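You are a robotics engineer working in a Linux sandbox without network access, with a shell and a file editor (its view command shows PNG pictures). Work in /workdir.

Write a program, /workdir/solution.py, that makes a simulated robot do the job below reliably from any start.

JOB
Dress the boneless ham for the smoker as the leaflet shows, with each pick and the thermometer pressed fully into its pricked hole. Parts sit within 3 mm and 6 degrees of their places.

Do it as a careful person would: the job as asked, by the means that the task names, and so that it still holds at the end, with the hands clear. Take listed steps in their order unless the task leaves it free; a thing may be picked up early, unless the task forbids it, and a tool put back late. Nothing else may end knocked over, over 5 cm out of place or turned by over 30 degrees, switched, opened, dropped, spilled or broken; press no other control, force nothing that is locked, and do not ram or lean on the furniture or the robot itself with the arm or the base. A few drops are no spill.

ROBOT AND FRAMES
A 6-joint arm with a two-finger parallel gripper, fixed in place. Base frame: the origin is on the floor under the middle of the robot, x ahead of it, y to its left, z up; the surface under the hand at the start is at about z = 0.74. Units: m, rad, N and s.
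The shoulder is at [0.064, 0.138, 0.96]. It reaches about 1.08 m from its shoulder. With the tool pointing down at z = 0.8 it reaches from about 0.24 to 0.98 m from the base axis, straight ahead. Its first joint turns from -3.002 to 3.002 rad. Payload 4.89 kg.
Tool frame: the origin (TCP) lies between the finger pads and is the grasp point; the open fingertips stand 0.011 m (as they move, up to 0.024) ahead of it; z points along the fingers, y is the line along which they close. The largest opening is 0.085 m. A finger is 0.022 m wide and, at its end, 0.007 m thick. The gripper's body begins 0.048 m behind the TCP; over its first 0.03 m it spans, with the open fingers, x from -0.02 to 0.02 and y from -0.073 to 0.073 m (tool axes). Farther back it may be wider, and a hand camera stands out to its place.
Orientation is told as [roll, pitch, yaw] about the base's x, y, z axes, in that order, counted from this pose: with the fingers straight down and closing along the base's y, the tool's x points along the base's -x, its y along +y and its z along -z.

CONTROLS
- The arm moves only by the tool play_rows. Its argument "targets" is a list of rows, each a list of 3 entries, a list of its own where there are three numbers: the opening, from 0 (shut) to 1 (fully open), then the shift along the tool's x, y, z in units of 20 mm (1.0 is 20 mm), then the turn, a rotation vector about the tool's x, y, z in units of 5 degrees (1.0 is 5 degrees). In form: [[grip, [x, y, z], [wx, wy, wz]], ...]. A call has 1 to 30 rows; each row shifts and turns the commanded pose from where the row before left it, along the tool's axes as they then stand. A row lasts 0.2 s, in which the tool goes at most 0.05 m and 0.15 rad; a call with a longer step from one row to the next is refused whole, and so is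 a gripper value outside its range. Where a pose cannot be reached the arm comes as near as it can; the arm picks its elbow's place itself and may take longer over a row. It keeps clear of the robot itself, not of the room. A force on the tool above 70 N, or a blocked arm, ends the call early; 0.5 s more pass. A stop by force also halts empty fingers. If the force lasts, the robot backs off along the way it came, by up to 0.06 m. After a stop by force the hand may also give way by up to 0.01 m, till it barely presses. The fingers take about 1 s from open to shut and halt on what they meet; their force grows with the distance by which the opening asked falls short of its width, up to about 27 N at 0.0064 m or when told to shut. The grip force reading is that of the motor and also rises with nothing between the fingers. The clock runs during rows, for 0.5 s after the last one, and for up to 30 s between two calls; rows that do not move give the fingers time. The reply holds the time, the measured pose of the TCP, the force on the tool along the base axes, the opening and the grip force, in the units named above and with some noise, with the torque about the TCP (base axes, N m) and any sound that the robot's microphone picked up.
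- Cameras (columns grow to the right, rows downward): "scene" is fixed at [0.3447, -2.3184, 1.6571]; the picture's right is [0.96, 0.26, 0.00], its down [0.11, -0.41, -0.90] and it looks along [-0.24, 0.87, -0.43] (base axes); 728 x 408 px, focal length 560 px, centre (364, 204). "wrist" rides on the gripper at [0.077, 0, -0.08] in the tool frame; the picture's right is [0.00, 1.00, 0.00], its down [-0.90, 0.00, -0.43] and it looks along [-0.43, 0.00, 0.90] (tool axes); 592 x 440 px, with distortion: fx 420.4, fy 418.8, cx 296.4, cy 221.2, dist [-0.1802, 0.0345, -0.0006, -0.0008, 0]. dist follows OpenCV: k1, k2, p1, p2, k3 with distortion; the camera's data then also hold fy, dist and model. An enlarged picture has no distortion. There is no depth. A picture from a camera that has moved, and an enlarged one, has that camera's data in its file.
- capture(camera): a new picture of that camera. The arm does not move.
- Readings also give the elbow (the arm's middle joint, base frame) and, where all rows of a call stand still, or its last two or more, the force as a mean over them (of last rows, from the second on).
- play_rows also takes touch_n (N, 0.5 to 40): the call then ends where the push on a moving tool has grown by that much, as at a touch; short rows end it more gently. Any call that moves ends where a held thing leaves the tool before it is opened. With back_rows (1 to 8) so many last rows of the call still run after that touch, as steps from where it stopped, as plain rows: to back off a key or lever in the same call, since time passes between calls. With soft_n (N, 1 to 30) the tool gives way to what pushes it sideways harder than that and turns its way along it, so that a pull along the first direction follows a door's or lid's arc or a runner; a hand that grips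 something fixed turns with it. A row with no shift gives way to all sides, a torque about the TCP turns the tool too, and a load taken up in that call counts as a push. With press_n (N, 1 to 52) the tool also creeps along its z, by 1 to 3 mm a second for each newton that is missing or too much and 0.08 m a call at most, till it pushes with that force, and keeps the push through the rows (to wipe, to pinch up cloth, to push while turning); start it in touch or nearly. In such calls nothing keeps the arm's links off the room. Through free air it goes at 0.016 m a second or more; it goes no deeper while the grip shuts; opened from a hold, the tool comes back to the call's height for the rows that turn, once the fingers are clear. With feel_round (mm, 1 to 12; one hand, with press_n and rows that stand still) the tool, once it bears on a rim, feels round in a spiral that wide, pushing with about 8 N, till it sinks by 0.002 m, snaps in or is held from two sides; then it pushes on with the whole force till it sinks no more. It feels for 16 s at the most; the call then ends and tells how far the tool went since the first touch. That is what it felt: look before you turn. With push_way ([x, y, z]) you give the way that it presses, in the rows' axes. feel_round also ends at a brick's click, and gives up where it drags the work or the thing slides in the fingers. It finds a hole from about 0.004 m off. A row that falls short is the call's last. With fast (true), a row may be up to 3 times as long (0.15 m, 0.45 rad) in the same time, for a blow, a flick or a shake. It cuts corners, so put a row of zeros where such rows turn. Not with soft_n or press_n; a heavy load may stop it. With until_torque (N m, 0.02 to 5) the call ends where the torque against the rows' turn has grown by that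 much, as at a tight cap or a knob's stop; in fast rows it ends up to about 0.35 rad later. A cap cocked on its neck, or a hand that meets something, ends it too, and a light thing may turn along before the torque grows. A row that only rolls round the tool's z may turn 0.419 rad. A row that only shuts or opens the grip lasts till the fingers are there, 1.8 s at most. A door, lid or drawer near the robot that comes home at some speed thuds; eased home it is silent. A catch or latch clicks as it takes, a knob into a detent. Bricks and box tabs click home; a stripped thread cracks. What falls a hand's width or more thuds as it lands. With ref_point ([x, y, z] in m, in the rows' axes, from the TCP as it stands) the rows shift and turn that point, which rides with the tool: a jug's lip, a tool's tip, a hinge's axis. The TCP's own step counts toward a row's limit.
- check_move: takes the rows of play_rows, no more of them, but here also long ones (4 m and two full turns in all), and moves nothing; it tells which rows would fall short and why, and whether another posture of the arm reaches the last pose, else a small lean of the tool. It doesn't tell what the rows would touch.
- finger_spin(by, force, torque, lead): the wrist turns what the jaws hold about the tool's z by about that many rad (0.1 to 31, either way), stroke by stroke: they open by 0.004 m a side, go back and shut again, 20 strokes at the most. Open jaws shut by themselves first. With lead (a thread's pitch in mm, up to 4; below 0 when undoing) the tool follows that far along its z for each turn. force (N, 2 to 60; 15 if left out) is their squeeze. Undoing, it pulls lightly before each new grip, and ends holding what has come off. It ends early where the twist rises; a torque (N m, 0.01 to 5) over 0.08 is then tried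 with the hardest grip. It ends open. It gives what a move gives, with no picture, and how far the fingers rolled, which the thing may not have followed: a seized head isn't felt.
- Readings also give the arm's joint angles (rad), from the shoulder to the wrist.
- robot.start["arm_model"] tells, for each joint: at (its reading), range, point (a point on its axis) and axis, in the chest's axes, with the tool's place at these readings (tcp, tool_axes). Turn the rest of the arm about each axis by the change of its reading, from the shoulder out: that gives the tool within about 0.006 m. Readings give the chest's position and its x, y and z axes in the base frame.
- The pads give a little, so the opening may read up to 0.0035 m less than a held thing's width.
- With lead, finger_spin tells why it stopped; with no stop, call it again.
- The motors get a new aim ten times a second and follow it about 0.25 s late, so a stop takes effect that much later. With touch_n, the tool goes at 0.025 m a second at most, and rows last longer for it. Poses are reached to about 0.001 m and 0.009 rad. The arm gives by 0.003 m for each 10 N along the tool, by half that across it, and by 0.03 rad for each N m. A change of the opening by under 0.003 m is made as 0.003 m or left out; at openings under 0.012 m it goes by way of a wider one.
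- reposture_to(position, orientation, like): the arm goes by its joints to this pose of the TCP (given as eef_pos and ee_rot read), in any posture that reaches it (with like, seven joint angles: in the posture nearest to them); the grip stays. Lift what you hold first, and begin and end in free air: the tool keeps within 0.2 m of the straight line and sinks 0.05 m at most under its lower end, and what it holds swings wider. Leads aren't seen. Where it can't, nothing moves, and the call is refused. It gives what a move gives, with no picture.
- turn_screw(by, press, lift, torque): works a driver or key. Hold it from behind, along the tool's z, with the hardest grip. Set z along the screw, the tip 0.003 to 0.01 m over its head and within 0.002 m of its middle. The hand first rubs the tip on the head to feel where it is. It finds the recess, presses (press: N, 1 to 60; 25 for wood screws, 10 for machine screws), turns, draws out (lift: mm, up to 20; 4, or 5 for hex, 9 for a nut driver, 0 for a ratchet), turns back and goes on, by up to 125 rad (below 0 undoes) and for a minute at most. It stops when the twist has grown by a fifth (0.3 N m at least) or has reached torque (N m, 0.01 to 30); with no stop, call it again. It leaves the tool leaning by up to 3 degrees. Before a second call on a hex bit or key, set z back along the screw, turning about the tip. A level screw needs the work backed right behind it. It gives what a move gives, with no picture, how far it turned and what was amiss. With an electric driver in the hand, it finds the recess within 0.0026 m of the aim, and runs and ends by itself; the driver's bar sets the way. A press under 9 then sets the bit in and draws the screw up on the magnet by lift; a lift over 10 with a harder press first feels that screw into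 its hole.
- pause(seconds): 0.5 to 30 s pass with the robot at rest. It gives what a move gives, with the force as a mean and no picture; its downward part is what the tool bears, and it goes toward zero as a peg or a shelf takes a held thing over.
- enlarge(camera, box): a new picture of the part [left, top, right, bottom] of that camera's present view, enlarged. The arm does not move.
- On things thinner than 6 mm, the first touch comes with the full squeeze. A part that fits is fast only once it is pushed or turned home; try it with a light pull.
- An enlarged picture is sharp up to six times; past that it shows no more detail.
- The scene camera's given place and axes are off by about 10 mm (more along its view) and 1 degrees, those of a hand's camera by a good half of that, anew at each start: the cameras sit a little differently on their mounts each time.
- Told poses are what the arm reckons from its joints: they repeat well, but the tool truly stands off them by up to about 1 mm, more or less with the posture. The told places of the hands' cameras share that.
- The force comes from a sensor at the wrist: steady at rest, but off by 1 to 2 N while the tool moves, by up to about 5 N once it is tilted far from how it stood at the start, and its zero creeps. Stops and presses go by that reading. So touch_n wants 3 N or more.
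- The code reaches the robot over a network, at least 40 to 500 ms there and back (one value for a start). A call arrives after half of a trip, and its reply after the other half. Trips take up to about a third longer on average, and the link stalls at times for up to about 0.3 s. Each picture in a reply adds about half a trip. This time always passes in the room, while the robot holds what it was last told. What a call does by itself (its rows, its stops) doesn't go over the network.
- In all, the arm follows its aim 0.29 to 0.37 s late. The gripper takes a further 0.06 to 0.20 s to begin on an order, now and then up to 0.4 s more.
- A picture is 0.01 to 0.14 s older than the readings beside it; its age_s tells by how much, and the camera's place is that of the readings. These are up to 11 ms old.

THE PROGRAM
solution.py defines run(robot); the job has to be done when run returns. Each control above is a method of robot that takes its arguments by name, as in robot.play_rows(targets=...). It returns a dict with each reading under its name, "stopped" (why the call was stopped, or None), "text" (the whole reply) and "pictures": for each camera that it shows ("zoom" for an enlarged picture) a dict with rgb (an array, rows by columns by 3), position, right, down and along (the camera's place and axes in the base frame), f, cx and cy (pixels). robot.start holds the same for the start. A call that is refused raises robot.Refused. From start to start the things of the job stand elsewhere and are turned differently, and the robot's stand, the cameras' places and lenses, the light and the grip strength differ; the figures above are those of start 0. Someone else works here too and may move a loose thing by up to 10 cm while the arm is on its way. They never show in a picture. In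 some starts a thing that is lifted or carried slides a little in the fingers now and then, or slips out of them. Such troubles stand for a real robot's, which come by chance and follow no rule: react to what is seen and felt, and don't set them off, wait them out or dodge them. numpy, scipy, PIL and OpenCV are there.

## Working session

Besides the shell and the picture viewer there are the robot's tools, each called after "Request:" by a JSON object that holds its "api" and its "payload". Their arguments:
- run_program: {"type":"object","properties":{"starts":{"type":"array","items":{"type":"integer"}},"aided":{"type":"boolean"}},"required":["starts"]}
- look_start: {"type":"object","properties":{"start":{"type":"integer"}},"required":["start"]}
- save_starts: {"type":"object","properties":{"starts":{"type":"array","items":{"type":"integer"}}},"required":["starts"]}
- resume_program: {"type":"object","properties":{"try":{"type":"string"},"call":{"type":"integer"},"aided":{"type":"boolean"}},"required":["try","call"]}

Start 0 reads:
time_s: 0.0
eef_pos: [0.5471, 0.1214, 1.0374]
ee_rot: [0.0, 0.0, 0.0]
ft_force: [0.0, 0.0, 0.0]
wrist_torque: [0.0, 0.0, 0.0]
grip_width: 0.0851
finger_force: 0.0
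joint angles: [-0.026, 0.014, 0.0, 1.829, 1.843, 1.571, -0.026]
elbow: [0.0659, 0.007, 1.3851]
chest position: [-0.0002, 0.0002, 0.9601]
chest axes: [[1.0, 0.0, 0.0], [0.0, 1.0, 0.0], [0.0, 0.0, 1.0]]
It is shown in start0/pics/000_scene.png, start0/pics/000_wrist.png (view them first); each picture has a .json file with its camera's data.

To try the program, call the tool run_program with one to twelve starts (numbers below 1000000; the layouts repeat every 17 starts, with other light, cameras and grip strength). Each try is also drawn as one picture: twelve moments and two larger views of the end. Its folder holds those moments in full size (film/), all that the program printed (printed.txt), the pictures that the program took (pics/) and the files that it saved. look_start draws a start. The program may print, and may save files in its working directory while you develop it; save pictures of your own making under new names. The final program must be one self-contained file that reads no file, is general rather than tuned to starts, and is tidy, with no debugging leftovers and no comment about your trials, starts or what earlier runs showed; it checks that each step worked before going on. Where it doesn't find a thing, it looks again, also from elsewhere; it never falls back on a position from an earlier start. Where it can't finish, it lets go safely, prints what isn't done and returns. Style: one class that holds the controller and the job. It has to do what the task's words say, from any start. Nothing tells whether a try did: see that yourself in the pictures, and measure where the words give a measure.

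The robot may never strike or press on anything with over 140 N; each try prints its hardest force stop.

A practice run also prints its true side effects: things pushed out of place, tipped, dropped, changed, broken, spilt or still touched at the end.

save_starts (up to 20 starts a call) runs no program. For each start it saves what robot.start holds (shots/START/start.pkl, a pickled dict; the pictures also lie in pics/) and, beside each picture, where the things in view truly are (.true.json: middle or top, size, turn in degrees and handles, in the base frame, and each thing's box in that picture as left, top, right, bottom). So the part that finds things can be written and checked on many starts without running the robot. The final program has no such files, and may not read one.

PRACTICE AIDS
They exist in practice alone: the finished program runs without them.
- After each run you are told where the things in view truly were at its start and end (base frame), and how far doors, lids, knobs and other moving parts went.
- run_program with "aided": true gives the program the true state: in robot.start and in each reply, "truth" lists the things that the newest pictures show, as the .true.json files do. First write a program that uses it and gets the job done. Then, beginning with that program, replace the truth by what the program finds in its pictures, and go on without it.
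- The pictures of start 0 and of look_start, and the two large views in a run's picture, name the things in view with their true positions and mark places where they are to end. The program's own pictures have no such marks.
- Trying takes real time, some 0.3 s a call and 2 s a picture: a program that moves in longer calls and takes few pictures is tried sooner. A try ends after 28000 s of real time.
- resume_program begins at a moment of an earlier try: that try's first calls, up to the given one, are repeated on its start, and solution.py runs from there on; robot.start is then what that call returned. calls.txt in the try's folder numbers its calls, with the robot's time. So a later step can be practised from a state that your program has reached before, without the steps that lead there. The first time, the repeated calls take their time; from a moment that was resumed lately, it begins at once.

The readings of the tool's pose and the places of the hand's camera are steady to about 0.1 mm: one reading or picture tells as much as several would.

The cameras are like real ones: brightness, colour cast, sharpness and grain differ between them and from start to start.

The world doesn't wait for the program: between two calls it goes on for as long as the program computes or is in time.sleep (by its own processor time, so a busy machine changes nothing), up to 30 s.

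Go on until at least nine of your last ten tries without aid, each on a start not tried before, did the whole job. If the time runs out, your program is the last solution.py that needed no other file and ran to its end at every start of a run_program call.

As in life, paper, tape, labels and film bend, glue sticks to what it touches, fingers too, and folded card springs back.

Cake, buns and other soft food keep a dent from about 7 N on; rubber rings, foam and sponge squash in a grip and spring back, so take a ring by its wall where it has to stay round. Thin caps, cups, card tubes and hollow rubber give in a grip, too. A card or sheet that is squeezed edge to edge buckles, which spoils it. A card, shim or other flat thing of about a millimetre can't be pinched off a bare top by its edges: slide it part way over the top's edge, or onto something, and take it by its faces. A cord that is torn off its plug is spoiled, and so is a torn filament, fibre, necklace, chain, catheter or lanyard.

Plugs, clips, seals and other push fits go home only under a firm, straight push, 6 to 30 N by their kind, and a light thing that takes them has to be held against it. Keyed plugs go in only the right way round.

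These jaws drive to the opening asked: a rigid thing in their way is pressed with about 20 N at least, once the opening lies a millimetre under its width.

```bash
cd /workdir; ls -laR . | head -50; cat start0/pics/*.json; nproc; free -g; python3 -c "import cv2, scipy, numpy; print(cv2.__version__, scipy.__version__, numpy.__version__)"
```

```text
.:
total 16
drwxr-xr-x  4 agent agent 4096 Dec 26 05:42 .
drwxr-xr-x 22 root  root  4096 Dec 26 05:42 ..
drwxr-xr-x  2 agent agent 4096 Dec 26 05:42 pics
drwxr-xr-x  3 agent agent 4096 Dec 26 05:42 start0

./pics:
total 8
drwxr-xr-x 2 agent agent 4096 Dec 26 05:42 .
drwxr-xr-x 4 agent agent 4096 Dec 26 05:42 ..

./start0:
total 12
drwxr-xr-x 3 agent agent 4096 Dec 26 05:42 .
drwxr-xr-x 4 agent agent 4096 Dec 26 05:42 ..
drwxr-xr-x 2 agent agent 4096 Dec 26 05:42 pics

./start0/pics:
total 840
drwxr-xr-x 2 agent agent   4096 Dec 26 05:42 .
drwxr-xr-x 3 agent agent   4096 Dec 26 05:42 ..
-rw-r--r-- 1 agent agent    198 Jan  1  1970 000_scene.json
-rw-r--r-- 1 agent agent 511465 Jan  1  1970 000_scene.png
-rw-r--r-- 1 agent agent    273 Jan  1  1970 000_wrist.json
-rw-r--r-- 1 agent agent 327908 Jan  1  1970 000_wrist.png
{"position": [0.3447, -2.3184, 1.6571], "right": [0.9649, 0.2625, 0.0], "down": [0.1122, -0.4124, -0.9041], "along": [-0.2373, 0.8724, -0.4273], "f": 560.5, "cx": 364.0, "cy": 204.0, "age_s": 0.131}{"position": [0.4714, 0.122, 1.1172], "right": [-0.0, 1.0, -0.0009], "down": [0.9026, 0.0004, 0.4305], "along": [0.4305, -0.0008, -0.9026], "f": 420.4, "cx": 296.4, "cy": 221.2, "fy": 418.8, "dist": [-0.1802, 0.0345, -0.0006, -0.0008, 0], "model": "radial", "age_s": 0.108}2
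               total        used        free      shared  buff/cache   available
Mem:               3           0           3           0           0           3
Swap:              0           0           0
4.12.0 1.16.1 2.3.5
```

View /workdir/start0/pics/000_scene.png

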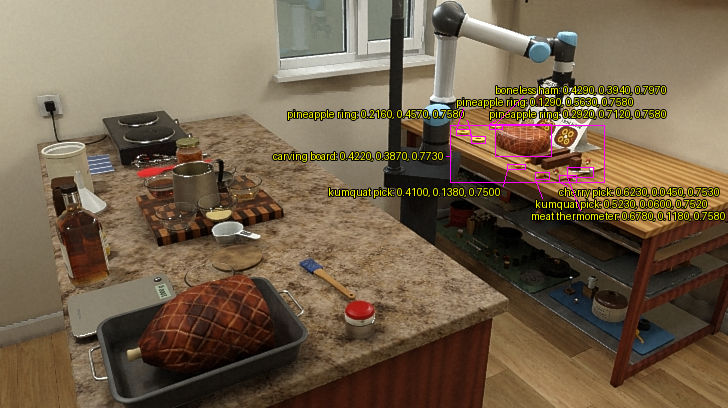

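View /workdir/start0/pics/000_wrist.png

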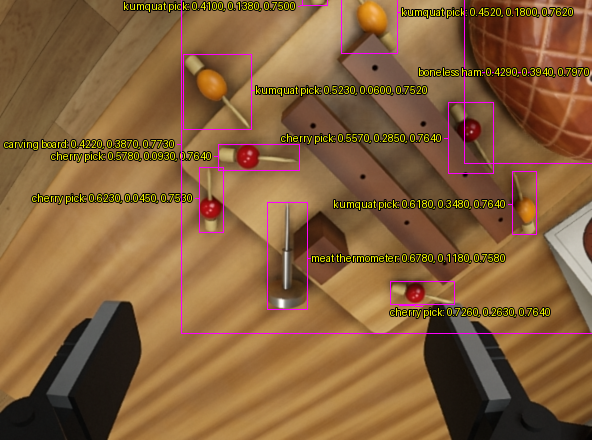

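Request:
{"api": "save_starts", "payload": {"starts": [0,1,2,3,4,5,6,7,8,9,10,11,12,13,14,15,16]}}

```text
shots/0: start.pkl, pics/000_scene.true.json, pics/000_wrist.true.json
shots/1: start.pkl, pics/000_scene.true.json, pics/000_wrist.true.json
shots/2: start.pkl, pics/000_scene.true.json, pics/000_wrist.true.json
shots/3: start.pkl, pics/000_scene.true.json, pics/000_wrist.true.json
shots/4: start.pkl, pics/000_scene.true.json, pics/000_wrist.true.json
shots/5: start.pkl, pics/000_scene.true.json, pics/000_wrist.true.json
shots/6: start.pkl, pics/000_scene.true.json, pics/000_wrist.true.json
shots/7: start.pkl, pics/000_scene.true.json, pics/000_wrist.true.json
shots/8: start.pkl, pics/000_scene.true.json, pics/000_wrist.true.json
shots/9: start.pkl, pics/000_scene.true.json, pics/000_wrist.true.json
shots/10: start.pkl, pics/000_scene.true.json, pics/000_wrist.true.json
shots/11: start.pkl, pics/000_scene.true.json, pics/000_wrist.true.json
shots/12: start.pkl, pics/000_scene.true.json, pics/000_wrist.true.json
shots/13: start.pkl, pics/000_scene.true.json, pics/000_wrist.true.json
shots/14: start.pkl, pics/000_scene.true.json, pics/000_wrist.true.json
shots/15: start.pkl, pics/000_scene.true.json, pics/000_wrist.true.json
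shots/16: start.pkl, pics/000_scene.true.json, pics/000_wrist.true.json
```

Request:
{"api": "look_start", "payload": {"start": 1}}

```text
time_s: 0.0
eef_pos: [0.4212, 0.2081, 1.0834]
ee_rot: [0.0, -0.002, 0.002]
ft_force: [0.0, 0.0, 0.0]
wrist_torque: [0.0, 0.0, 0.0]
grip_width: 0.0851
finger_force: 0.0
joint angles: [0.195, -0.223, 0.0, 1.92, 1.696, 1.571, 0.194]
elbow: [-0.0339, -0.0109, 1.374]
chest position: [0.0001, 0.0001, 0.9601]
chest axes: [[1.0, 0.0, 0.0], [0.0, 1.0, 0.0], [0.0, 0.0, 1.0]]
pictures: runs/002_start1/pics/000_scene.png, runs/002_start1/pics/000_wrist.png
```

```bash
cd /workdir; ls -R shots/0 runs; cat shots/0/pics/*.true.json; python3 -c "
import pickle
d=pickle.load(open('shots/0/start.pkl','rb'))
for k,v in d.items():
    if k=='pictures':
        for c,p in v.items(): print(c,{a:(b if a!='rgb' else b.shape) for a,b in p.items()})
    else: print(k,v)
"
```

```text
runs:
002_start1

runs/002_start1:
pics

runs/002_start1/pics:
000_scene.json
000_scene.png
000_wrist.json
000_wrist.png

shots/0:
pics
start.pkl

shots/0/pics:
000_scene.json
000_scene.png
000_scene.true.json
000_wrist.json
000_wrist.png
000_wrist.true.json
{"time_s": 0.0, "things": [{"name": "pineapple ring", "centre": [0.292, 0.712, 0.758], "size": [0.068, 0.07, 0.012], "yaw": -76.0, "tilt": 0, "foot_top_z": [0.752, 0.764], "box": [489, 124, 502, 129]}, {"name": "pineapple ring", "centre": [0.216, 0.457, 0.758], "size": [0.068, 0.07, 0.012], "yaw": 38.0, "tilt": 0, "foot_top_z": [0.752, 0.764], "box": [471, 136, 485, 143]}, {"name": "pineapple ring", "centre": [0.129, 0.563, 0.758], "size": [0.068, 0.07, 0.012], "yaw": -64.0, "tilt": 0, "foot_top_z": [0.752, 0.764], "box": [456, 129, 470, 135]}, {"name": "cherry pick", "centre": [0.623, 0.045, 0.753], "size": [0.022, 0.021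, 0.072], "yaw": 93.0, "tilt": 102, "foot_top_z": [0.731, 0.775], "box": [559, 175, 576, 182]}, {"name": "cherry pick", "centre": [0.557, 0.285, 0.764], "size": [0.022, 0.021, 0.072], "yaw": -53.0, "tilt": 101, "foot_top_z": [0.747, 0.782]}, {"name": "cherry pick", "centre": [0.578, 0.093, 0.764], "size": [0.022, 0.021, 0.072], "yaw": -2.0, "tilt": 101, "foot_top_z": [0.747, 0.782]}, {"name": "cherry pick", "centre": [0.726, 0.263, 0.764], "size": [0.022, 0.021, 0.072], "yaw": -12.0, "tilt": 101, "foot_top_z": [0.747, 0.782]}, {"name": "kumquat pick", "centre": [0.41, 0.138, 0.75], "size": [0.022, 0.021, 0.08], "yaw": 97.0, "tilt": 92, "foot_top_z": [0.737, 0.764], "box": [507, 164, 525, 169]}, {"name": "kumquat pick", "centre": [0.523, 0.06, 0.752], "size": [0.022, 0.021, 0.08], "yaw": -48.0, "tilt": 99, "foot_top_z": [0.735, 0.769], "box": [535, 172, 549, 179]}, {"name": "kumquat pick", "centre": [0.452, 0.18, 0.762], "size": [0.022, 0.021, 0.08], "yaw": 125.0, "tilt": 93, "foot_top_z": [0.747, 0.778]}, {"name": "kumquat pick", "centre": [0.618, 0.348, 0.764], "size": [0.022, 0.021, 0.08], "yaw": 115.0, "tilt": 99, "foot_top_z": [0.743, 0.785]}, {"name": "meat thermometer", "centre": [0.678, 0.118, 0.758], "size": [0.042, 0.042, 0.106], "yaw": 179.0, "tilt": 85, "foot_top_z": [0.732, 0.783], "box": [567, 167, 593, 177]}, {"name": "carving board", "centre": [0.422, 0.387, 0.773], "size": [0.76, 0.3, 0.066], "yaw": -45.0, "tilt": 0, "foot_top_z": [0.74, 0.806], "box": [450, 125, 604, 182]}, {"name": "boneless ham", "centre": [0.429, 0.394, 0.797], "size": [0.262, 0.213, 0.09], "yaw": -45.0, "tilt": 0, "foot_top_z": [0.752, 0.842], "box": [495, 124, 551, 156]}]}{"time_s": 0.0, "things": [{"name": "pineapple ring", "centre": [0.292, 0.712, 0.758], "size": [0.068, 0.07, 0.012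], "yaw": -76.0, "tilt": 0, "foot_top_z": [0.752, 0.764]}, {"name": "pineapple ring", "centre": [0.216, 0.457, 0.758], "size": [0.068, 0.07, 0.012], "yaw": 38.0, "tilt": 0, "foot_top_z": [0.752, 0.764]}, {"name": "pineapple ring", "centre": [0.129, 0.563, 0.758], "size": [0.068, 0.07, 0.012], "yaw": -64.0, "tilt": 0, "foot_top_z": [0.752, 0.764]}, {"name": "cherry pick", "centre": [0.623, 0.045, 0.753], "size": [0.022, 0.021, 0.072], "yaw": 93.0, "tilt": 102, "foot_top_z": [0.731, 0.775], "box": [199, 167, 223, 232]}, {"name": "cherry pick", "centre": [0.557, 0.285, 0.764], "size": [0.022, 0.021, 0.072], "yaw": -53.0, "tilt": 101, "foot_top_z": [0.747, 0.782], "box": [448, 102, 493, 173]}, {"name": "cherry pick", "centre": [0.578, 0.093, 0.764], "size": [0.022, 0.021, 0.072], "yaw": -2.0, "tilt": 101, "foot_top_z": [0.747, 0.782], "box": [218, 144, 299, 170]}, {"name": "cherry pick", "centre": [0.726, 0.263, 0.764], "size": [0.022, 0.021, 0.072], "yaw": -12.0, "tilt": 101, "foot_top_z": [0.747, 0.782], "box": [390, 281, 454, 304]}, {"name": "kumquat pick", "centre": [0.41, 0.138, 0.75], "size": [0.022, 0.021, 0.08], "yaw": 97.0, "tilt": 92, "foot_top_z": [0.737, 0.764], "box": [302, -26, 327, 5]}, {"name": "kumquat pick", "centre": [0.523, 0.06, 0.752], "size": [0.022, 0.021, 0.08], "yaw": -48.0, "tilt": 99, "foot_top_z": [0.735, 0.769], "box": [183, 54, 251, 129]}, {"name": "kumquat pick", "centre": [0.452, 0.18, 0.762], "size": [0.022, 0.021, 0.08], "yaw": 125.0, "tilt": 93, "foot_top_z": [0.747, 0.778], "box": [341, -26, 397, 53]}, {"name": "kumquat pick", "centre": [0.618, 0.348, 0.764], "size": [0.022, 0.021, 0.08], "yaw": 115.0, "tilt": 99, "foot_top_z": [0.743, 0.785], "box": [512, 171, 536, 234]}, {"name": "meat thermometer", "centre": [0.678, 0.118, 0.758], "size":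 [0.042, 0.042, 0.106], "yaw": 179.0, "tilt": 85, "foot_top_z": [0.732, 0.783], "box": [267, 202, 307, 309]}, {"name": "carving board", "centre": [0.422, 0.387, 0.773], "size": [0.76, 0.3, 0.066], "yaw": -45.0, "tilt": 0, "foot_top_z": [0.74, 0.806], "box": [181, -23, 603, 333]}, {"name": "boneless ham", "centre": [0.429, 0.394, 0.797], "size": [0.262, 0.213, 0.09], "yaw": -45.0, "tilt": 0, "foot_top_z": [0.752, 0.842], "box": [464, -19, 610, 163]}]}stopped None
text time_s: 0.0
eef_pos: [0.5471, 0.1214, 1.0374]
ee_rot: [0.0, 0.0, 0.0]
ft_force: [0.0, 0.0, 0.0]
wrist_torque: [0.0, 0.0, 0.0]
grip_width: 0.0851
finger_force: 0.0
joint angles: [-0.026, 0.014, 0.0, 1.829, 1.843, 1.571, -0.026]
elbow: [0.0659, 0.007, 1.3851]
chest position: [-0.0002, 0.0002, 0.9601]
chest axes: [[1.0, 0.0, 0.0], [0.0, 1.0, 0.0], [0.0, 0.0, 1.0]]
time_s 0.0
eef_pos [0.5471, 0.1214, 1.0374]
ee_rot [0.0, 0.0, 0.0]
ft_force [0.0, 0.0, 0.0]
wrist_torque [0.0, 0.0, 0.0]
grip_width 0.0851
finger_force 0.0
joint angles [-0.026, 0.014, 0.0, 1.829, 1.843, 1.571, -0.026]
elbow [0.0659, 0.007, 1.3851]
chest position [-0.0002, 0.0002, 0.9601]
chest axes [[1.0, 0.0, 0.0], [0.0, 1.0, 0.0], [0.0, 0.0, 1.0]]
scene {'position': array([ 0.3447, -2.3184,  1.6571]), 'right': array([0.9649, 0.2625, 0.    ]), 'down': array([ 0.1122, -0.4124, -0.9041]), 'along': array([-0.2373,  0.8724, -0.4273]), 'f': 560.5, 'cx': 364.0, 'cy': 204.0, 'age_s': 0.131, 'rgb': (408, 728, 3)}
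wrist {'position': array([0.4714, 0.122 , 1.1172]), 'right': array([-0.e+00,  1.e+00, -9.e-04]), 'down': array([9.026e-01, 4.000e-04, 4.305e-01]), 'along': array([ 4.305e-01, -8.000e-04, -9.026e-01]), 'f': 420.4, 'cx': 296.4, 'cy': 221.2, 'fy': 418.8, 'dist': array([-0.1802,  0.0345, -0.0006, -0.0008,  0.    ]), 'model': 'radial', 'age_s': 0.108, 'rgb': (440, 592, 3)}
arm_model {'at': [-0.02618, 0.01466, 0.0, 1.82893, 1.84359, 1.5708, -0.02618], 'range': [[-2.96706, 2.96706], [-1.65806, 1.95477], [0.0, 0.0], [0.03491, 2.86234], [-1.15192, 4.76475], [-2.96706, 2.96706], [-3.05433, 3.05433]], 'point': [[0.06, 0.0, 0.0], [0.0636, 0.138, 0.0], [0.0636, 0.138, 0.0], [0.0664, 0.0068, 0.425], [0.4438, -0.003, 0.3193], [0.4471, 0.1239, 0.3193], [0.5471, 0.1213, 0.2193]], 'axis': [[0.0, 0.0, 1.0], [0.0262, 0.9997, 0.0], [0.0, 0.0, 0.0], [0.0262, 0.9997, 0.0], [-0.0262, -0.9997, 0.0], [-0.9997, 0.0262, 0.0], [0.0, -0.0001, -1.0]], 'slides': [False, False, False, False, False, False, False], 'tcp': [0.5471, 0.1213, 0.0773], 'tool_axes': [[-1.0, 0.0, 0.0], [0.0, 1.0, -0.0001], [0.0, -0.0001, -1.0]]}
```

View /workdir/runs/002_start1/pics/000_scene.png

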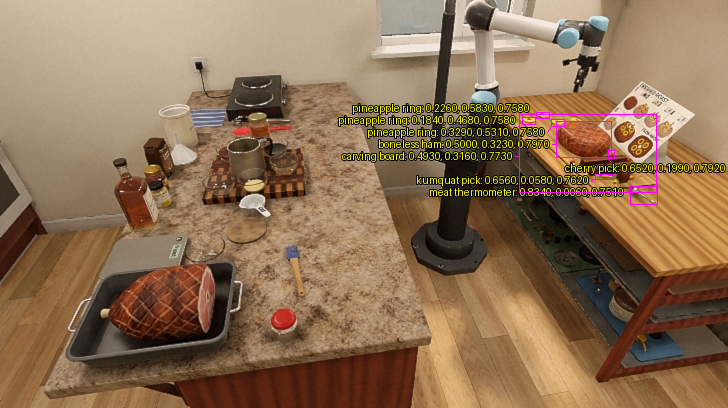

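View /workdir/runs/002_start1/pics/000_wrist.png

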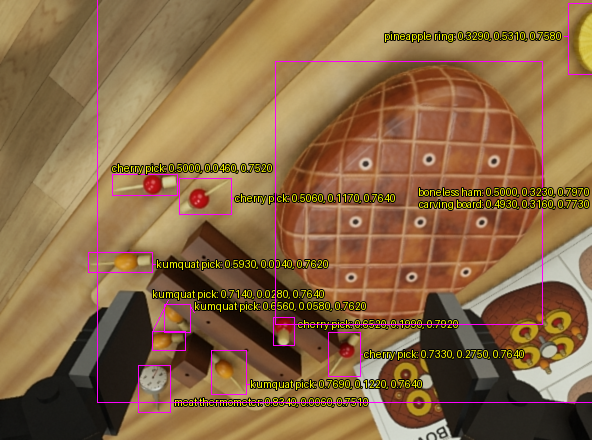

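```bash
cd /workdir; mkdir -p tmp; cat > mont.py <<'E'
import pickle, numpy as np, cv2, json
from PIL import Image
for cam in ['wrist','scene']:
    ims=[]
    for s in range(17):
        d=pickle.load(open(f'shots/{s}/start.pkl','rb'))
        im=d['pictures'][cam]['rgb'].copy()
        cv2.putText(im,str(s),(5,25),0,0.9,(255,255,0),2)
        ims.append(im)
    ims.append(ims[-1]*0)
    for k in range(3):
        sub=ims[k*6:k*6+6]
        if cam=='wrist': M=np.vstack([np.hstack(sub[:3]),np.hstack(sub[3:])])
        else: M=np.vstack([np.hstack(sub[:2]),np.hstack(sub[2:4]),np.hstack(sub[4:])])
        Image.fromarray(M).save(f'tmp/m_{cam}{k}.png')
for s in range(17):
    d=pickle.load(open(f'shots/{s}/start.pkl','rb'))
    print('==',s,d['eef_pos'],d['ee_rot'],d['pictures']['scene']['position'],d['pictures']['scene']['f'],d['pictures']['wrist']['f'], d['chest position'])
    t=json.load(open(f'shots/{s}/pics/000_scene.true.json'))
    for th in t['things']: print('  ',th['name'],th['centre'],th['size'],th['yaw'],th['tilt'],th['foot_top_z'])
E
python3 mont.py
```

```text
== 0 [0.5471, 0.1214, 1.0374] [0.0, 0.0, 0.0] [ 0.3447 -2.3184  1.6571] 560.5 420.4 [-0.0002, 0.0002, 0.9601]
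   pineapple ring [0.292, 0.712, 0.758] [0.068, 0.07, 0.012] -76.0 0 [0.752, 0.764]
   pineapple ring [0.216, 0.457, 0.758] [0.068, 0.07, 0.012] 38.0 0 [0.752, 0.764]
   pineapple ring [0.129, 0.563, 0.758] [0.068, 0.07, 0.012] -64.0 0 [0.752, 0.764]
   cherry pick [0.623, 0.045, 0.753] [0.022, 0.021, 0.072] 93.0 102 [0.731, 0.775]
   cherry pick [0.557, 0.285, 0.764] [0.022, 0.021, 0.072] -53.0 101 [0.747, 0.782]
   cherry pick [0.578, 0.093, 0.764] [0.022, 0.021, 0.072] -2.0 101 [0.747, 0.782]
   cherry pick [0.726, 0.263, 0.764] [0.022, 0.021, 0.072] -12.0 101 [0.747, 0.782]
   kumquat pick [0.41, 0.138, 0.75] [0.022, 0.021, 0.08] 97.0 92 [0.737, 0.764]
   kumquat pick [0.523, 0.06, 0.752] [0.022, 0.021, 0.08] -48.0 99 [0.735, 0.769]
   kumquat pick [0.452, 0.18, 0.762] [0.022, 0.021, 0.08] 125.0 93 [0.747, 0.778]
   kumquat pick [0.618, 0.348, 0.764] [0.022, 0.021, 0.08] 115.0 99 [0.743, 0.785]
   meat thermometer [0.678, 0.118, 0.758] [0.042, 0.042, 0.106] 179.0 85 [0.732, 0.783]
   carving board [0.422, 0.387, 0.773] [0.76, 0.3, 0.066] -45.0 0 [0.74, 0.806]
   boneless ham [0.429, 0.394, 0.797] [0.262, 0.213, 0.09] -45.0 0 [0.752, 0.842]
== 1 [0.4212, 0.2081, 1.0834] [0.0, -0.002, 0.002] [ 0.7056 -1.8373  1.7822] 404.2 420.4 [0.0001, 0.0001, 0.9601]
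   pineapple ring [0.329, 0.531, 0.758] [0.068, 0.07, 0.012] 140.0 0 [0.752, 0.764]
   pineapple ring [0.226, 0.583, 0.758] [0.068, 0.07, 0.012] -82.0 0 [0.752, 0.764]
   pineapple ring [0.184, 0.468, 0.758] [0.068, 0.07, 0.012] 103.0 0 [0.752, 0.764]
   cherry pick [0.5, 0.046, 0.752] [0.022, 0.021, 0.072] -144.0 101 [0.732, 0.773]
   cherry pick [0.506, 0.117, 0.764] [0.022, 0.021, 0.072] 35.0 101 [0.747, 0.782]
   cherry pick [0.652, 0.199, 0.792] [0.022, 0.021, 0.072] -45.0 0 [0.756, 0.828]
   cherry pick [0.733, 0.275, 0.764] [0.022, 0.021, 0.072] -120.0 101 [0.747, 0.782]
   kumquat pick [0.656, 0.058, 0.762] [0.022, 0.021, 0.08] 111.0 92 [0.746, 0.779]
   kumquat pick [0.593, 0.004, 0.762] [0.022, 0.021, 0.08] -177.0 92 [0.746, 0.779]
   kumquat pick [0.714, 0.028, 0.764] [0.022, 0.021, 0.08] -179.0 99 [0.743, 0.785]
   kumquat pick [0.769, 0.122, 0.764] [0.022, 0.021, 0.08] -61.0 99 [0.743, 0.785]
   meat thermometer [0.834, 0.006, 0.751] [0.042, 0.042, 0.106] -82.0 78 [0.712, 0.791]
   boneless ham [0.5, 0.323, 0.797] [0.262, 0.213, 0.09] -45.0 0 [0.752, 0.842]
   carving board [0.493, 0.316, 0.773] [0.76, 0.3, 0.066] -45.0 0 [0.74, 0.806]
== 2 [0.5587, 0.0472, 1.1338] [0.0, -0.002, 0.0] [ 0.5856 -1.5352  2.0697] 411.4 420.4 [0.0002, 0.0001, 0.9598]
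   pineapple ring [0.202, 0.665, 0.758] [0.068, 0.07, 0.012] -9.0 0 [0.752, 0.764]
   pineapple ring [0.153, 0.467, 0.758] [0.068, 0.07, 0.012] 11.0 0 [0.752, 0.764]
   pineapple ring [0.041, 0.591, 0.758] [0.068, 0.07, 0.012] 9.0 0 [0.752, 0.764]
   cherry pick [0.544, 0.092, 0.764] [0.022, 0.021, 0.072] -142.0 101 [0.747, 0.782]
   cherry pick [0.437, 0.123, 0.764] [0.022, 0.021, 0.072] -155.0 101 [0.747, 0.782]
   cherry pick [0.383, 0.144, 0.764] [0.022, 0.021, 0.072] 103.0 101 [0.747, 0.782]
   cherry pick [0.614, 0.333, 0.764] [0.022, 0.021, 0.072] -59.0 101 [0.747, 0.782]
   kumquat pick [0.596, 0.044, 0.751] [0.022, 0.021, 0.08] 54.0 94 [0.734, 0.768]
   kumquat pick [0.651, 0.116, 0.751] [0.022, 0.021, 0.08] -128.0 75 [0.726, 0.776]
   kumquat pick [0.516, 0.049, 0.762] [0.022, 0.021, 0.08] 39.0 92 [0.746, 0.779]
   kumquat pick [0.662, 0.238, 0.762] [0.022, 0.021, 0.08] -123.0 92 [0.746, 0.779]
   meat thermometer [0.554, 0.251, 0.799] [0.042, 0.042, 0.106] -32.0 83 [0.769, 0.83]
== 3 [0.4866, 0.4036, 1.0857] [0.0, 0.0, 0.0] [ 0.4333 -1.8742  2.2385] 435.3 420.4 [0.0002, -0.0001, 0.96]
   pineapple ring [0.47, 0.724, 0.758] [0.068, 0.07, 0.012] 50.0 0 [0.752, 0.764]
   pineapple ring [0.368, 0.798, 0.758] [0.068, 0.07, 0.012] -139.0 0 [0.752, 0.764]
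   pineapple ring [0.313, 0.699, 0.758] [0.068, 0.07, 0.012] -95.0 0 [0.752, 0.764]
   pineapple ring [0.396, 0.405, 0.756] [0.068, 0.07, 0.012] -23.0 18 [0.737, 0.776]
   cherry pick [0.677, 0.318, 0.764] [0.022, 0.021, 0.072] 132.0 101 [0.747, 0.782]
   cherry pick [0.523, 0.235, 0.752] [0.022, 0.021, 0.072] -5.0 101 [0.735, 0.77]
   cherry pick [0.717, 0.173, 0.764] [0.022, 0.021, 0.072] -33.0 101 [0.747, 0.782]
   cherry pick [0.804, 0.343, 0.764] [0.022, 0.021, 0.072] -58.0 101 [0.747, 0.782]
   kumquat pick [0.481, 0.243, 0.752] [0.022, 0.021, 0.08] -80.0 99 [0.731, 0.773]
   kumquat pick [0.705, 0.229, 0.764] [0.022, 0.021, 0.08] 109.0 99 [0.743, 0.785]
   kumquat pick [0.838, 0.232, 0.751] [0.022, 0.021, 0.08] -130.0 75 [0.728, 0.774]
   kumquat pick [0.792, 0.437, 0.764] [0.022, 0.021, 0.08] -16.0 99 [0.743, 0.785]
   meat thermometer [0.661, 0.207, 0.763] [0.042, 0.042, 0.106] 28.0 78 [0.728, 0.799]
   boneless ham [0.535, 0.5, 0.797] [0.262, 0.213, 0.09] -45.0 0 [0.752, 0.842]
   carving board [0.528, 0.493, 0.773] [0.76, 0.3, 0.066] -45.0 0 [0.74, 0.806]
== 4 [0.2321, 0.4509, 1.0329] [0.002, -0.002, 0.002] [ 0.8485 -1.1404  2.2038] 385.6 420.4 [-0.0, -0.0002, 0.96]
   pineapple ring [0.32, 0.641, 0.758] [0.068, 0.07, 0.012] -106.0 0 [0.752, 0.764]
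   pineapple ring [0.213, 0.706, 0.758] [0.068, 0.07, 0.012] -157.0 0 [0.752, 0.764]
   pineapple ring [0.179, 0.521, 0.758] [0.068, 0.07, 0.012] 160.0 0 [0.752, 0.764]
   pineapple ring [0.113, 0.659, 0.758] [0.068, 0.07, 0.012] -60.0 0 [0.752, 0.764]
   cherry pick [0.501, 0.109, 0.764] [0.022, 0.021, 0.072] -160.0 101 [0.747, 0.782]
   cherry pick [0.432, 0.193, 0.764] [0.022, 0.021, 0.072] 5.0 102 [0.747, 0.782]
   cherry pick [0.546, 0.305, 0.792] [0.022, 0.021, 0.072] -45.0 0 [0.756, 0.828]
   cherry pick [0.66, 0.268, 0.764] [0.022, 0.021, 0.072] -25.0 101 [0.747, 0.782]
   kumquat pick [0.598, 0.229, 0.762] [0.022, 0.021, 0.08] -42.0 93 [0.747, 0.778]
   kumquat pick [0.592, 0.127, 0.764] [0.022, 0.021, 0.08] -27.0 99 [0.743, 0.785]
   kumquat pick [0.409, 0.157, 0.752] [0.022, 0.021, 0.08] -123.0 99 [0.732, 0.772]
   kumquat pick [0.702, 0.372, 0.752] [0.022, 0.021, 0.08] 33.0 99 [0.731, 0.773]
   meat thermometer [0.659, 0.132, 0.758] [0.042, 0.042, 0.106] -168.0 85 [0.732, 0.783]
   boneless ham [0.394, 0.429, 0.797] [0.262, 0.213, 0.09] -45.0 0 [0.752, 0.842]
   carving board [0.387, 0.422, 0.773] [0.76, 0.3, 0.066] -45.0 0 [0.74, 0.806]
   ham garnish leaflet [0.591, 0.636, 0.873] [0.42, 0.193, 0.265] -41.0 0 [0.74, 1.005]
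== 5 [0.3347, 0.464, 1.0468] [0.0, 0.001, 0.0] [ 0.5096 -1.1715  2.2956] 411.0 420.4 [-0.0001, -0.0, 0.9599]
   pineapple ring [0.284, 0.68, 0.758] [0.068, 0.07, 0.012] -45.0 0 [0.752, 0.764]
   pineapple ring [0.154, 0.804, 0.757] [0.068, 0.07, 0.012] 175.0 19 [0.736, 0.778]
   pineapple ring [0.173, 0.554, 0.758] [0.068, 0.07, 0.012] -147.0 0 [0.752, 0.764]
   pineapple ring [0.125, 0.646, 0.758] [0.068, 0.07, 0.012] -121.0 0 [0.752, 0.764]
   cherry pick [0.461, 0.291, 0.792] [0.022, 0.021, 0.072] -45.0 0 [0.756, 0.828]
   cherry pick [0.455, 0.169, 0.752] [0.022, 0.021, 0.072] 99.0 101 [0.731, 0.774]
   cherry pick [0.568, 0.206, 0.764] [0.022, 0.021, 0.072] -64.0 101 [0.747, 0.782]
   cherry pick [0.669, 0.326, 0.764] [0.022, 0.021, 0.072] -61.0 101 [0.747, 0.782]
   kumquat pick [0.534, 0.149, 0.762] [0.022, 0.021, 0.08] 14.0 92 [0.746, 0.779]
   kumquat pick [0.351, 0.254, 0.752] [0.022, 0.021, 0.08] 66.0 99 [0.732, 0.772]
   kumquat pick [0.67, 0.191, 0.75] [0.022, 0.021, 0.08] -119.0 76 [0.729, 0.77]
   kumquat pick [0.62, 0.435, 0.762] [0.022, 0.021, 0.08] 29.0 92 [0.746, 0.779]
   meat thermometer [0.474, 0.246, 0.758] [0.042, 0.042, 0.106] 51.0 85 [0.732, 0.783]
   boneless ham [0.394, 0.5, 0.797] [0.262, 0.213, 0.09] -45.0 0 [0.752, 0.842]
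   carving board [0.387, 0.493, 0.773] [0.76, 0.3, 0.066] -45.0 0 [0.74, 0.806]
   ham garnish leaflet [0.624, 0.652, 0.873] [0.42, 0.193, 0.265] -45.0 0 [0.74, 1.005]
== 6 [0.5066, 0.2813, 1.096] [0.0, -0.002, 0.0] [ 0.2167 -1.8413  1.911 ] 328.7 420.4 [-0.0001, -0.0001, 0.96]
   pineapple ring [0.243, 0.473, 0.758] [0.068, 0.07, 0.012] -51.0 0 [0.752, 0.764]
   pineapple ring [0.273, 0.687, 0.756] [0.068, 0.07, 0.012] 171.0 18 [0.736, 0.776]
   cherry pick [0.543, 0.029, 0.764] [0.022, 0.021, 0.072] 95.0 101 [0.747, 0.782]
   cherry pick [0.369, 0.111, 0.752] [0.022, 0.021, 0.072] 44.0 101 [0.735, 0.77]
   cherry pick [0.484, 0.055, 0.764] [0.022, 0.021, 0.072] -152.0 101 [0.747, 0.782]
   cherry pick [0.662, 0.264, 0.764] [0.022, 0.021, 0.072] -95.0 101 [0.747, 0.782]
   kumquat pick [0.563, 0.086, 0.764] [0.022, 0.021, 0.08] -58.0 99 [0.743, 0.785]
   kumquat pick [0.394, 0.136, 0.764] [0.022, 0.021, 0.08] 70.0 99 [0.743, 0.785]
   kumquat pick [0.701, 0.062, 0.75] [0.022, 0.021, 0.08] -146.0 92 [0.734, 0.767]
   kumquat pick [0.71, 0.122, 0.752] [0.022, 0.021, 0.08] -19.0 99 [0.735, 0.769]
   meat thermometer [0.548, 0.146, 0.805] [0.042, 0.042, 0.106] 103.0 1 [0.752, 0.858]
   boneless ham [0.394, 0.359, 0.797] [0.262, 0.213, 0.09] -45.0 0 [0.752, 0.842]
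   carving board [0.387, 0.351, 0.773] [0.76, 0.3, 0.066] -45.0 0 [0.74, 0.806]
   ham garnish leaflet [0.636, 0.522, 0.873] [0.42, 0.193, 0.265] -43.0 0 [0.74, 1.005]
== 7 [0.1243, 0.4635, 1.0689] [-0.002, 0.0, 0.002] [ 0.7138 -1.4913  2.11  ] 422.6 420.4 [0.0001, 0.0001, 0.9597]
   pineapple ring [0.452, 0.634, 0.758] [0.068, 0.07, 0.012] 25.0 0 [0.752, 0.764]
   pineapple ring [0.25, 0.485, 0.757] [0.068, 0.07, 0.012] -60.0 20 [0.737, 0.778]
   pineapple ring [0.344, 0.528, 0.758] [0.068, 0.07, 0.012] -45.0 0 [0.752, 0.764]
   pineapple ring [0.333, 0.672, 0.758] [0.068, 0.07, 0.012] 78.0 0 [0.752, 0.764]
   cherry pick [0.704, 0.163, 0.764] [0.022, 0.021, 0.072] -177.0 101 [0.747, 0.782]
   cherry pick [0.721, 0.079, 0.764] [0.022, 0.021, 0.072] 155.0 101 [0.747, 0.782]
   cherry pick [0.597, 0.172, 0.764] [0.022, 0.021, 0.072] 47.0 101 [0.747, 0.782]
   kumquat pick [0.522, 0.212, 0.76] [0.022, 0.021, 0.08] -19.0 112 [0.733, 0.787]
   kumquat pick [0.627, 0.07, 0.752] [0.022, 0.021, 0.08] -156.0 99 [0.735, 0.769]
   kumquat pick [0.781, 0.366, 0.764] [0.022, 0.021, 0.08] -146.0 99 [0.743, 0.785]
   meat thermometer [0.815, 0.168, 0.758] [0.042, 0.042, 0.106] 84.0 85 [0.732, 0.783]
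== 8 [0.2457, 0.4254, 1.0366] [0.0, 0.0, 0.002] [ 0.7086 -1.732   2.308 ] 548.3 420.4 [0.0001, -0.0, 0.9598]
   pineapple ring [0.284, 0.61, 0.758] [0.068, 0.07, 0.012] -45.0 0 [0.752, 0.764]
   pineapple ring [0.218, 0.707, 0.758] [0.068, 0.07, 0.012] -33.0 0 [0.752, 0.764]
   pineapple ring [0.159, 0.482, 0.758] [0.068, 0.07, 0.012] -64.0 0 [0.752, 0.764]
   pineapple ring [0.077, 0.627, 0.758] [0.068, 0.07, 0.012] -81.0 0 [0.752, 0.764]
   cherry pick [0.39, 0.166, 0.752] [0.022, 0.021, 0.072] 68.0 101 [0.735, 0.77]
   cherry pick [0.39, 0.244, 0.764] [0.022, 0.021, 0.072] 135.0 101 [0.747, 0.782]
   cherry pick [0.454, 0.258, 0.764] [0.022, 0.021, 0.072] 139.0 101 [0.747, 0.782]
   cherry pick [0.709, 0.24, 0.764] [0.022, 0.021, 0.072] 162.0 101 [0.747, 0.782]
   kumquat pick [0.549, 0.132, 0.764] [0.022, 0.021, 0.08] 41.0 99 [0.743, 0.785]
   kumquat pick [0.476, 0.065, 0.752] [0.022, 0.021, 0.08] -111.0 99 [0.731, 0.773]
   kumquat pick [0.636, 0.351, 0.762] [0.022, 0.021, 0.08] -144.0 92 [0.746, 0.779]
   meat thermometer [0.66, 0.122, 0.757] [0.042, 0.042, 0.106] 9.0 85 [0.728, 0.786]
   boneless ham [0.394, 0.429, 0.797] [0.262, 0.213, 0.09] -45.0 0 [0.752, 0.842]
   carving board [0.387, 0.422, 0.773] [0.76, 0.3, 0.066] -45.0 0 [0.74, 0.806]
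   ham garnish leaflet [0.57, 0.648, 0.873] [0.42, 0.193, 0.265] -43.0 0 [0.74, 1.005]
== 9 [0.5706, -0.1618, 1.0562] [0.0, 0.0, 0.0] [ 0.9456 -1.8549  2.2185] 526.7 420.4 [0.0001, -0.0001, 0.9599]
   pineapple ring [0.176, 0.418, 0.758] [0.068, 0.07, 0.012] 162.0 20 [0.736, 0.779]
   pineapple ring [0.41, 0.188, 0.758] [0.068, 0.07, 0.012] 142.0 0 [0.752, 0.764]
   pineapple ring [0.327, 0.603, 0.758] [0.068, 0.07, 0.012] 2.0 0 [0.752, 0.764]
   cherry pick [0.501, 0.129, 0.764] [0.022, 0.021, 0.072] 12.0 101 [0.747, 0.782]
   cherry pick [0.572, 0.033, 0.764] [0.022, 0.021, 0.072] 159.0 101 [0.747, 0.782]
   cherry pick [0.656, -0.01, 0.764] [0.022, 0.021, 0.072] -160.0 101 [0.747, 0.782]
   cherry pick [0.795, 0.228, 0.753] [0.022, 0.021, 0.072] 135.0 103 [0.731, 0.775]
   kumquat pick [0.698, 0.021, 0.762] [0.022, 0.021, 0.08] -52.0 92 [0.746, 0.779]
   kumquat pick [0.461, 0.11, 0.753] [0.022, 0.021, 0.08] -116.0 100 [0.731, 0.774]
   kumquat pick [0.585, 0.091, 0.762] [0.022, 0.021, 0.08] -50.0 92 [0.746, 0.779]
   meat thermometer [0.799, -0.017, 0.751] [0.042, 0.042, 0.106] -52.0 78 [0.716, 0.787]
== 10 [0.5598, 0.0339, 1.0281] [0.0, -0.002, -0.002] [ 1.0042 -1.0581  2.142 ] 385.0 420.4 [0.0, 0.0001, 0.96]
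   pineapple ring [0.39, 0.716, 0.758] [0.068, 0.07, 0.012] -45.0 0 [0.752, 0.764]
   pineapple ring [0.327, 0.846, 0.758] [0.068, 0.07, 0.012] 79.0 0 [0.752, 0.764]
   pineapple ring [0.313, 0.484, 0.756] [0.068, 0.07, 0.012] -150.0 17 [0.738, 0.773]
   cherry pick [0.63, 0.24, 0.764] [0.022, 0.021, 0.072] -99.0 101 [0.747, 0.782]
   cherry pick [0.666, 0.202, 0.764] [0.022, 0.021, 0.072] -154.0 101 [0.747, 0.782]
   cherry pick [0.57, 0.208, 0.752] [0.022, 0.021, 0.072] 31.0 101 [0.735, 0.77]
   kumquat pick [0.665, 0.262, 0.764] [0.022, 0.021, 0.08] 103.0 99 [0.743, 0.785]
   kumquat pick [0.444, 0.334, 0.752] [0.022, 0.021, 0.08] -178.0 99 [0.731, 0.773]
   kumquat pick [0.776, 0.197, 0.752] [0.022, 0.021, 0.08] -2.0 99 [0.731, 0.773]
   kumquat pick [0.791, 0.352, 0.764] [0.022, 0.021, 0.08] 167.0 99 [0.743, 0.785]
   meat thermometer [0.535, 0.271, 0.758] [0.042, 0.042, 0.106] 34.0 85 [0.732, 0.783]
== 11 [0.5595, -0.0359, 1.098] [0.0, 0.0, 0.001] [ 0.9829 -1.2608  2.1384] 382.4 420.4 [-0.0001, 0.0, 0.9601]
   pineapple ring [0.269, 0.59, 0.758] [0.068, 0.07, 0.012] -2.0 0 [0.752, 0.764]
   pineapple ring [0.258, 0.431, 0.758] [0.068, 0.07, 0.012] -104.0 0 [0.752, 0.764]
   pineapple ring [0.12, 0.517, 0.758] [0.068, 0.07, 0.012] -79.0 0 [0.752, 0.764]
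   cherry pick [0.492, 0.132, 0.764] [0.022, 0.021, 0.072] -175.0 101 [0.747, 0.782]
   cherry pick [0.685, -0.003, 0.752] [0.022, 0.021, 0.072] 78.0 101 [0.731, 0.774]
   cherry pick [0.417, 0.12, 0.752] [0.022, 0.021, 0.072] 126.0 101 [0.731, 0.774]
   cherry pick [0.717, 0.299, 0.764] [0.022, 0.021, 0.072] 42.0 101 [0.747, 0.782]
   kumquat pick [0.501, 0.085, 0.752] [0.022, 0.021, 0.08] -26.0 100 [0.735, 0.77]
   kumquat pick [0.741, 0.093, 0.762] [0.022, 0.021, 0.08] -80.0 92 [0.749, 0.776]
   kumquat pick [0.723, 0.034, 0.752] [0.022, 0.021, 0.08] -150.0 99 [0.731, 0.773]
   kumquat pick [0.719, 0.363, 0.752] [0.022, 0.021, 0.08] 35.0 99 [0.732, 0.772]
   meat thermometer [0.579, 0.009, 0.757] [0.042, 0.042, 0.106] -83.0 86 [0.724, 0.79]
== 12 [0.2299, 0.4608, 1.0508] [0.0, 0.0, 0.0] [ 1.1213 -0.9806  2.0776] 380.9 420.4 [0.0001, -0.0001, 0.96]
   pineapple ring [0.286, 0.635, 0.758] [0.068, 0.07, 0.012] -28.0 0 [0.752, 0.764]
   pineapple ring [0.164, 0.718, 0.758] [0.068, 0.07, 0.012] -174.0 0 [0.752, 0.764]
   pineapple ring [0.154, 0.464, 0.758] [0.068, 0.07, 0.012] 91.0 0 [0.752, 0.764]
   pineapple ring [0.085, 0.639, 0.758] [0.068, 0.07, 0.012] 140.0 0 [0.752, 0.764]
   cherry pick [0.643, 0.089, 0.752] [0.022, 0.021, 0.072] -57.0 101 [0.735, 0.77]
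   cherry pick [0.503, 0.263, 0.792] [0.022, 0.021, 0.072] -45.0 0 [0.756, 0.828]
   cherry pick [0.695, 0.123, 0.752] [0.022, 0.021, 0.072] 133.0 101 [0.735, 0.77]
   cherry pick [0.697, 0.318, 0.764] [0.022, 0.021, 0.072] -33.0 101 [0.747, 0.782]
   kumquat pick [0.46, 0.117, 0.752] [0.022, 0.021, 0.08] 70.0 99 [0.732, 0.772]
   kumquat pick [0.472, 0.138, 0.764] [0.022, 0.021, 0.08] 78.0 99 [0.743, 0.785]
   kumquat pick [0.404, 0.157, 0.752] [0.022, 0.021, 0.08] -161.0 99 [0.731, 0.773]
   kumquat pick [0.618, 0.392, 0.764] [0.022, 0.021, 0.08] 20.0 99 [0.743, 0.785]
   meat thermometer [0.556, 0.109, 0.757] [0.042, 0.042, 0.106] -158.0 86 [0.729, 0.786]
   boneless ham [0.394, 0.429, 0.797] [0.262, 0.213, 0.09] -45.0 0 [0.752, 0.842]
   carving board [0.387, 0.422, 0.773] [0.76, 0.3, 0.066] -45.0 0 [0.74, 0.806]
   ham garnish leaflet [0.56, 0.675, 0.873] [0.42, 0.193, 0.265] -38.0 0 [0.74, 1.005]
== 13 [0.1426, 0.5302, 1.0371] [0.0, 0.002, 0.002] [ 0.5331 -1.4443  2.1185] 381.7 420.4 [-0.0001, -0.0001, 0.9601]
   pineapple ring [0.355, 0.68, 0.758] [0.068, 0.07, 0.012] -45.0 0 [0.752, 0.764]
   pineapple ring [0.361, 0.807, 0.757] [0.068, 0.07, 0.012] -115.0 19 [0.737, 0.777]
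   pineapple ring [0.164, 0.57, 0.757] [0.068, 0.07, 0.012] -53.0 20 [0.738, 0.776]
   pineapple ring [0.216, 0.738, 0.758] [0.068, 0.07, 0.012] 109.0 0 [0.752, 0.764]
   cherry pick [0.678, 0.13, 0.752] [0.022, 0.021, 0.072] 57.0 101 [0.732, 0.773]
   cherry pick [0.746, 0.204, 0.75] [0.022, 0.021, 0.072] -146.0 74 [0.728, 0.772]
   cherry pick [0.551, 0.211, 0.764] [0.022, 0.021, 0.072] -114.0 101 [0.747, 0.782]
   cherry pick [0.5, 0.653, 0.764] [0.022, 0.021, 0.072] 50.0 101 [0.747, 0.782]
   kumquat pick [0.539, 0.185, 0.752] [0.022, 0.021, 0.08] 111.0 99 [0.731, 0.773]
   kumquat pick [0.437, 0.249, 0.752] [0.022, 0.021, 0.08] 20.0 99 [0.732, 0.772]
   meat thermometer [0.622, 0.172, 0.763] [0.042, 0.042, 0.106] -106.0 77 [0.727, 0.799]
   boneless ham [0.465, 0.5, 0.797] [0.262, 0.213, 0.09] -45.0 0 [0.752, 0.842]
== 14 [0.1603, 0.5876, 1.116] [-0.002, 0.004, -0.002] [ 0.3342 -1.7508  1.8551] 390.9 420.4 [0.0001, 0.0, 0.96]
   pineapple ring [0.249, 0.645, 0.758] [0.068, 0.07, 0.012] -45.0 0 [0.752, 0.764]
   pineapple ring [0.217, 0.75, 0.758] [0.068, 0.07, 0.012] -146.0 0 [0.752, 0.764]
   pineapple ring [0.051, 0.552, 0.758] [0.068, 0.07, 0.012] 147.0 0 [0.752, 0.764]
   pineapple ring [0.1, 0.677, 0.758] [0.068, 0.07, 0.012] 20.0 0 [0.752, 0.764]
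   cherry pick [0.386, 0.182, 0.751] [0.022, 0.021, 0.072] 127.0 73 [0.728, 0.774]
   cherry pick [0.332, 0.224, 0.752] [0.022, 0.021, 0.072] -25.0 101 [0.735, 0.77]
   cherry pick [0.569, 0.434, 0.765] [0.022, 0.021, 0.072] 73.0 103 [0.746, 0.783]
   kumquat pick [0.541, 0.154, 0.764] [0.022, 0.021, 0.08] 115.0 99 [0.743, 0.785]
   kumquat pick [0.413, 0.142, 0.75] [0.022, 0.021, 0.08] 102.0 76 [0.729, 0.77]
   kumquat pick [0.608, 0.132, 0.752] [0.022, 0.021, 0.08] 9.0 99 [0.732, 0.772]
   kumquat pick [0.713, 0.363, 0.752] [0.022, 0.021, 0.08] 33.0 99 [0.731, 0.773]
   meat thermometer [0.644, 0.158, 0.758] [0.042, 0.042, 0.106] -61.0 71 [0.721, 0.795]
   boneless ham [0.359, 0.465, 0.797] [0.262, 0.213, 0.09] -45.0 0 [0.752, 0.842]
== 15 [0.4402, 0.2503, 1.086] [0.0, -0.002, 0.0] [ 0.4796 -1.8415  1.7535] 440.6 420.4 [-0.0001, 0.0002, 0.9599]
   pineapple ring [0.342, 0.585, 0.758] [0.068, 0.07, 0.012] 145.0 0 [0.752, 0.764]
   pineapple ring [0.193, 0.675, 0.758] [0.068, 0.07, 0.012] -74.0 0 [0.752, 0.764]
   pineapple ring [0.238, 0.493, 0.758] [0.068, 0.07, 0.012] -45.0 0 [0.752, 0.764]
   pineapple ring [0.085, 0.537, 0.758] [0.068, 0.07, 0.012] 138.0 0 [0.752, 0.764]
   cherry pick [0.445, 0.174, 0.764] [0.022, 0.021, 0.072] 55.0 101 [0.747, 0.782]
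   cherry pick [0.539, 0.228, 0.792] [0.022, 0.021, 0.072] -45.0 0 [0.756, 0.828]
   cherry pick [0.46, 0.068, 0.752] [0.022, 0.021, 0.072] -49.0 102 [0.735, 0.77]
   cherry pick [0.61, 0.407, 0.764] [0.022, 0.021, 0.072] -92.0 101 [0.747, 0.782]
   kumquat pick [0.616, 0.11, 0.762] [0.022, 0.021, 0.08] 96.0 92 [0.746, 0.779]
   kumquat pick [0.424, 0.136, 0.752] [0.022, 0.021, 0.08] -68.0 99 [0.735, 0.769]
   kumquat pick [0.498, 0.073, 0.752] [0.022, 0.021, 0.08] -172.0 99 [0.731, 0.773]
   kumquat pick [0.75, 0.218, 0.764] [0.022, 0.021, 0.08] -136.0 99 [0.743, 0.785]
   meat thermometer [0.723, 0.03, 0.751] [0.042, 0.042, 0.106] -80.0 78 [0.712, 0.791]
   boneless ham [0.429, 0.394, 0.797] [0.262, 0.213, 0.09] -45.0 0 [0.752, 0.842]
   carving board [0.422, 0.387, 0.773] [0.76, 0.3, 0.066] -45.0 0 [0.74, 0.806]
== 16 [0.4363, 0.3533, 1.0667] [0.0, 0.0, 0.0] [ 0.8548 -1.1417  2.2747] 394.8 420.4 [-0.0001, -0.0001, 0.96]
   pineapple ring [0.461, 0.645, 0.758] [0.068, 0.07, 0.012] -45.0 0 [0.752, 0.764]
   pineapple ring [0.43, 0.779, 0.758] [0.068, 0.07, 0.012] -53.0 0 [0.752, 0.764]
   pineapple ring [0.315, 0.51, 0.758] [0.068, 0.07, 0.012] 41.0 0 [0.752, 0.764]
   pineapple ring [0.226, 0.647, 0.758] [0.068, 0.07, 0.012] -76.0 0 [0.752, 0.764]
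   cherry pick [0.63, 0.162, 0.752] [0.022, 0.021, 0.072] 38.0 101 [0.735, 0.77]
   cherry pick [0.689, 0.138, 0.764] [0.022, 0.021, 0.072] 84.0 101 [0.747, 0.782]
   cherry pick [0.723, 0.341, 0.792] [0.022, 0.021, 0.072] -45.0 0 [0.756, 0.828]
   cherry pick [0.84, 0.261, 0.764] [0.022, 0.021, 0.072] 37.0 101 [0.747, 0.782]
   kumquat pick [0.759, 0.152, 0.762] [0.022, 0.021, 0.08] 71.0 92 [0.746, 0.779]
   kumquat pick [0.828, 0.185, 0.762] [0.022, 0.021, 0.08] -96.0 92 [0.746, 0.779]
   kumquat pick [0.542, 0.252, 0.752] [0.022, 0.021, 0.08] -24.0 98 [0.734, 0.77]
   kumquat pick [0.728, 0.5, 0.764] [0.022, 0.021, 0.08] -2.0 99 [0.743, 0.785]
   meat thermometer [0.595, 0.23, 0.758] [0.042, 0.042, 0.106] 69.0 85 [0.732, 0.783]
   boneless ham [0.571, 0.465, 0.797] [0.262, 0.213, 0.09] -45.0 0 [0.752, 0.842]
   carving board [0.564, 0.457, 0.773] [0.76, 0.3, 0.066] -45.0 0 [0.74, 0.806]
```

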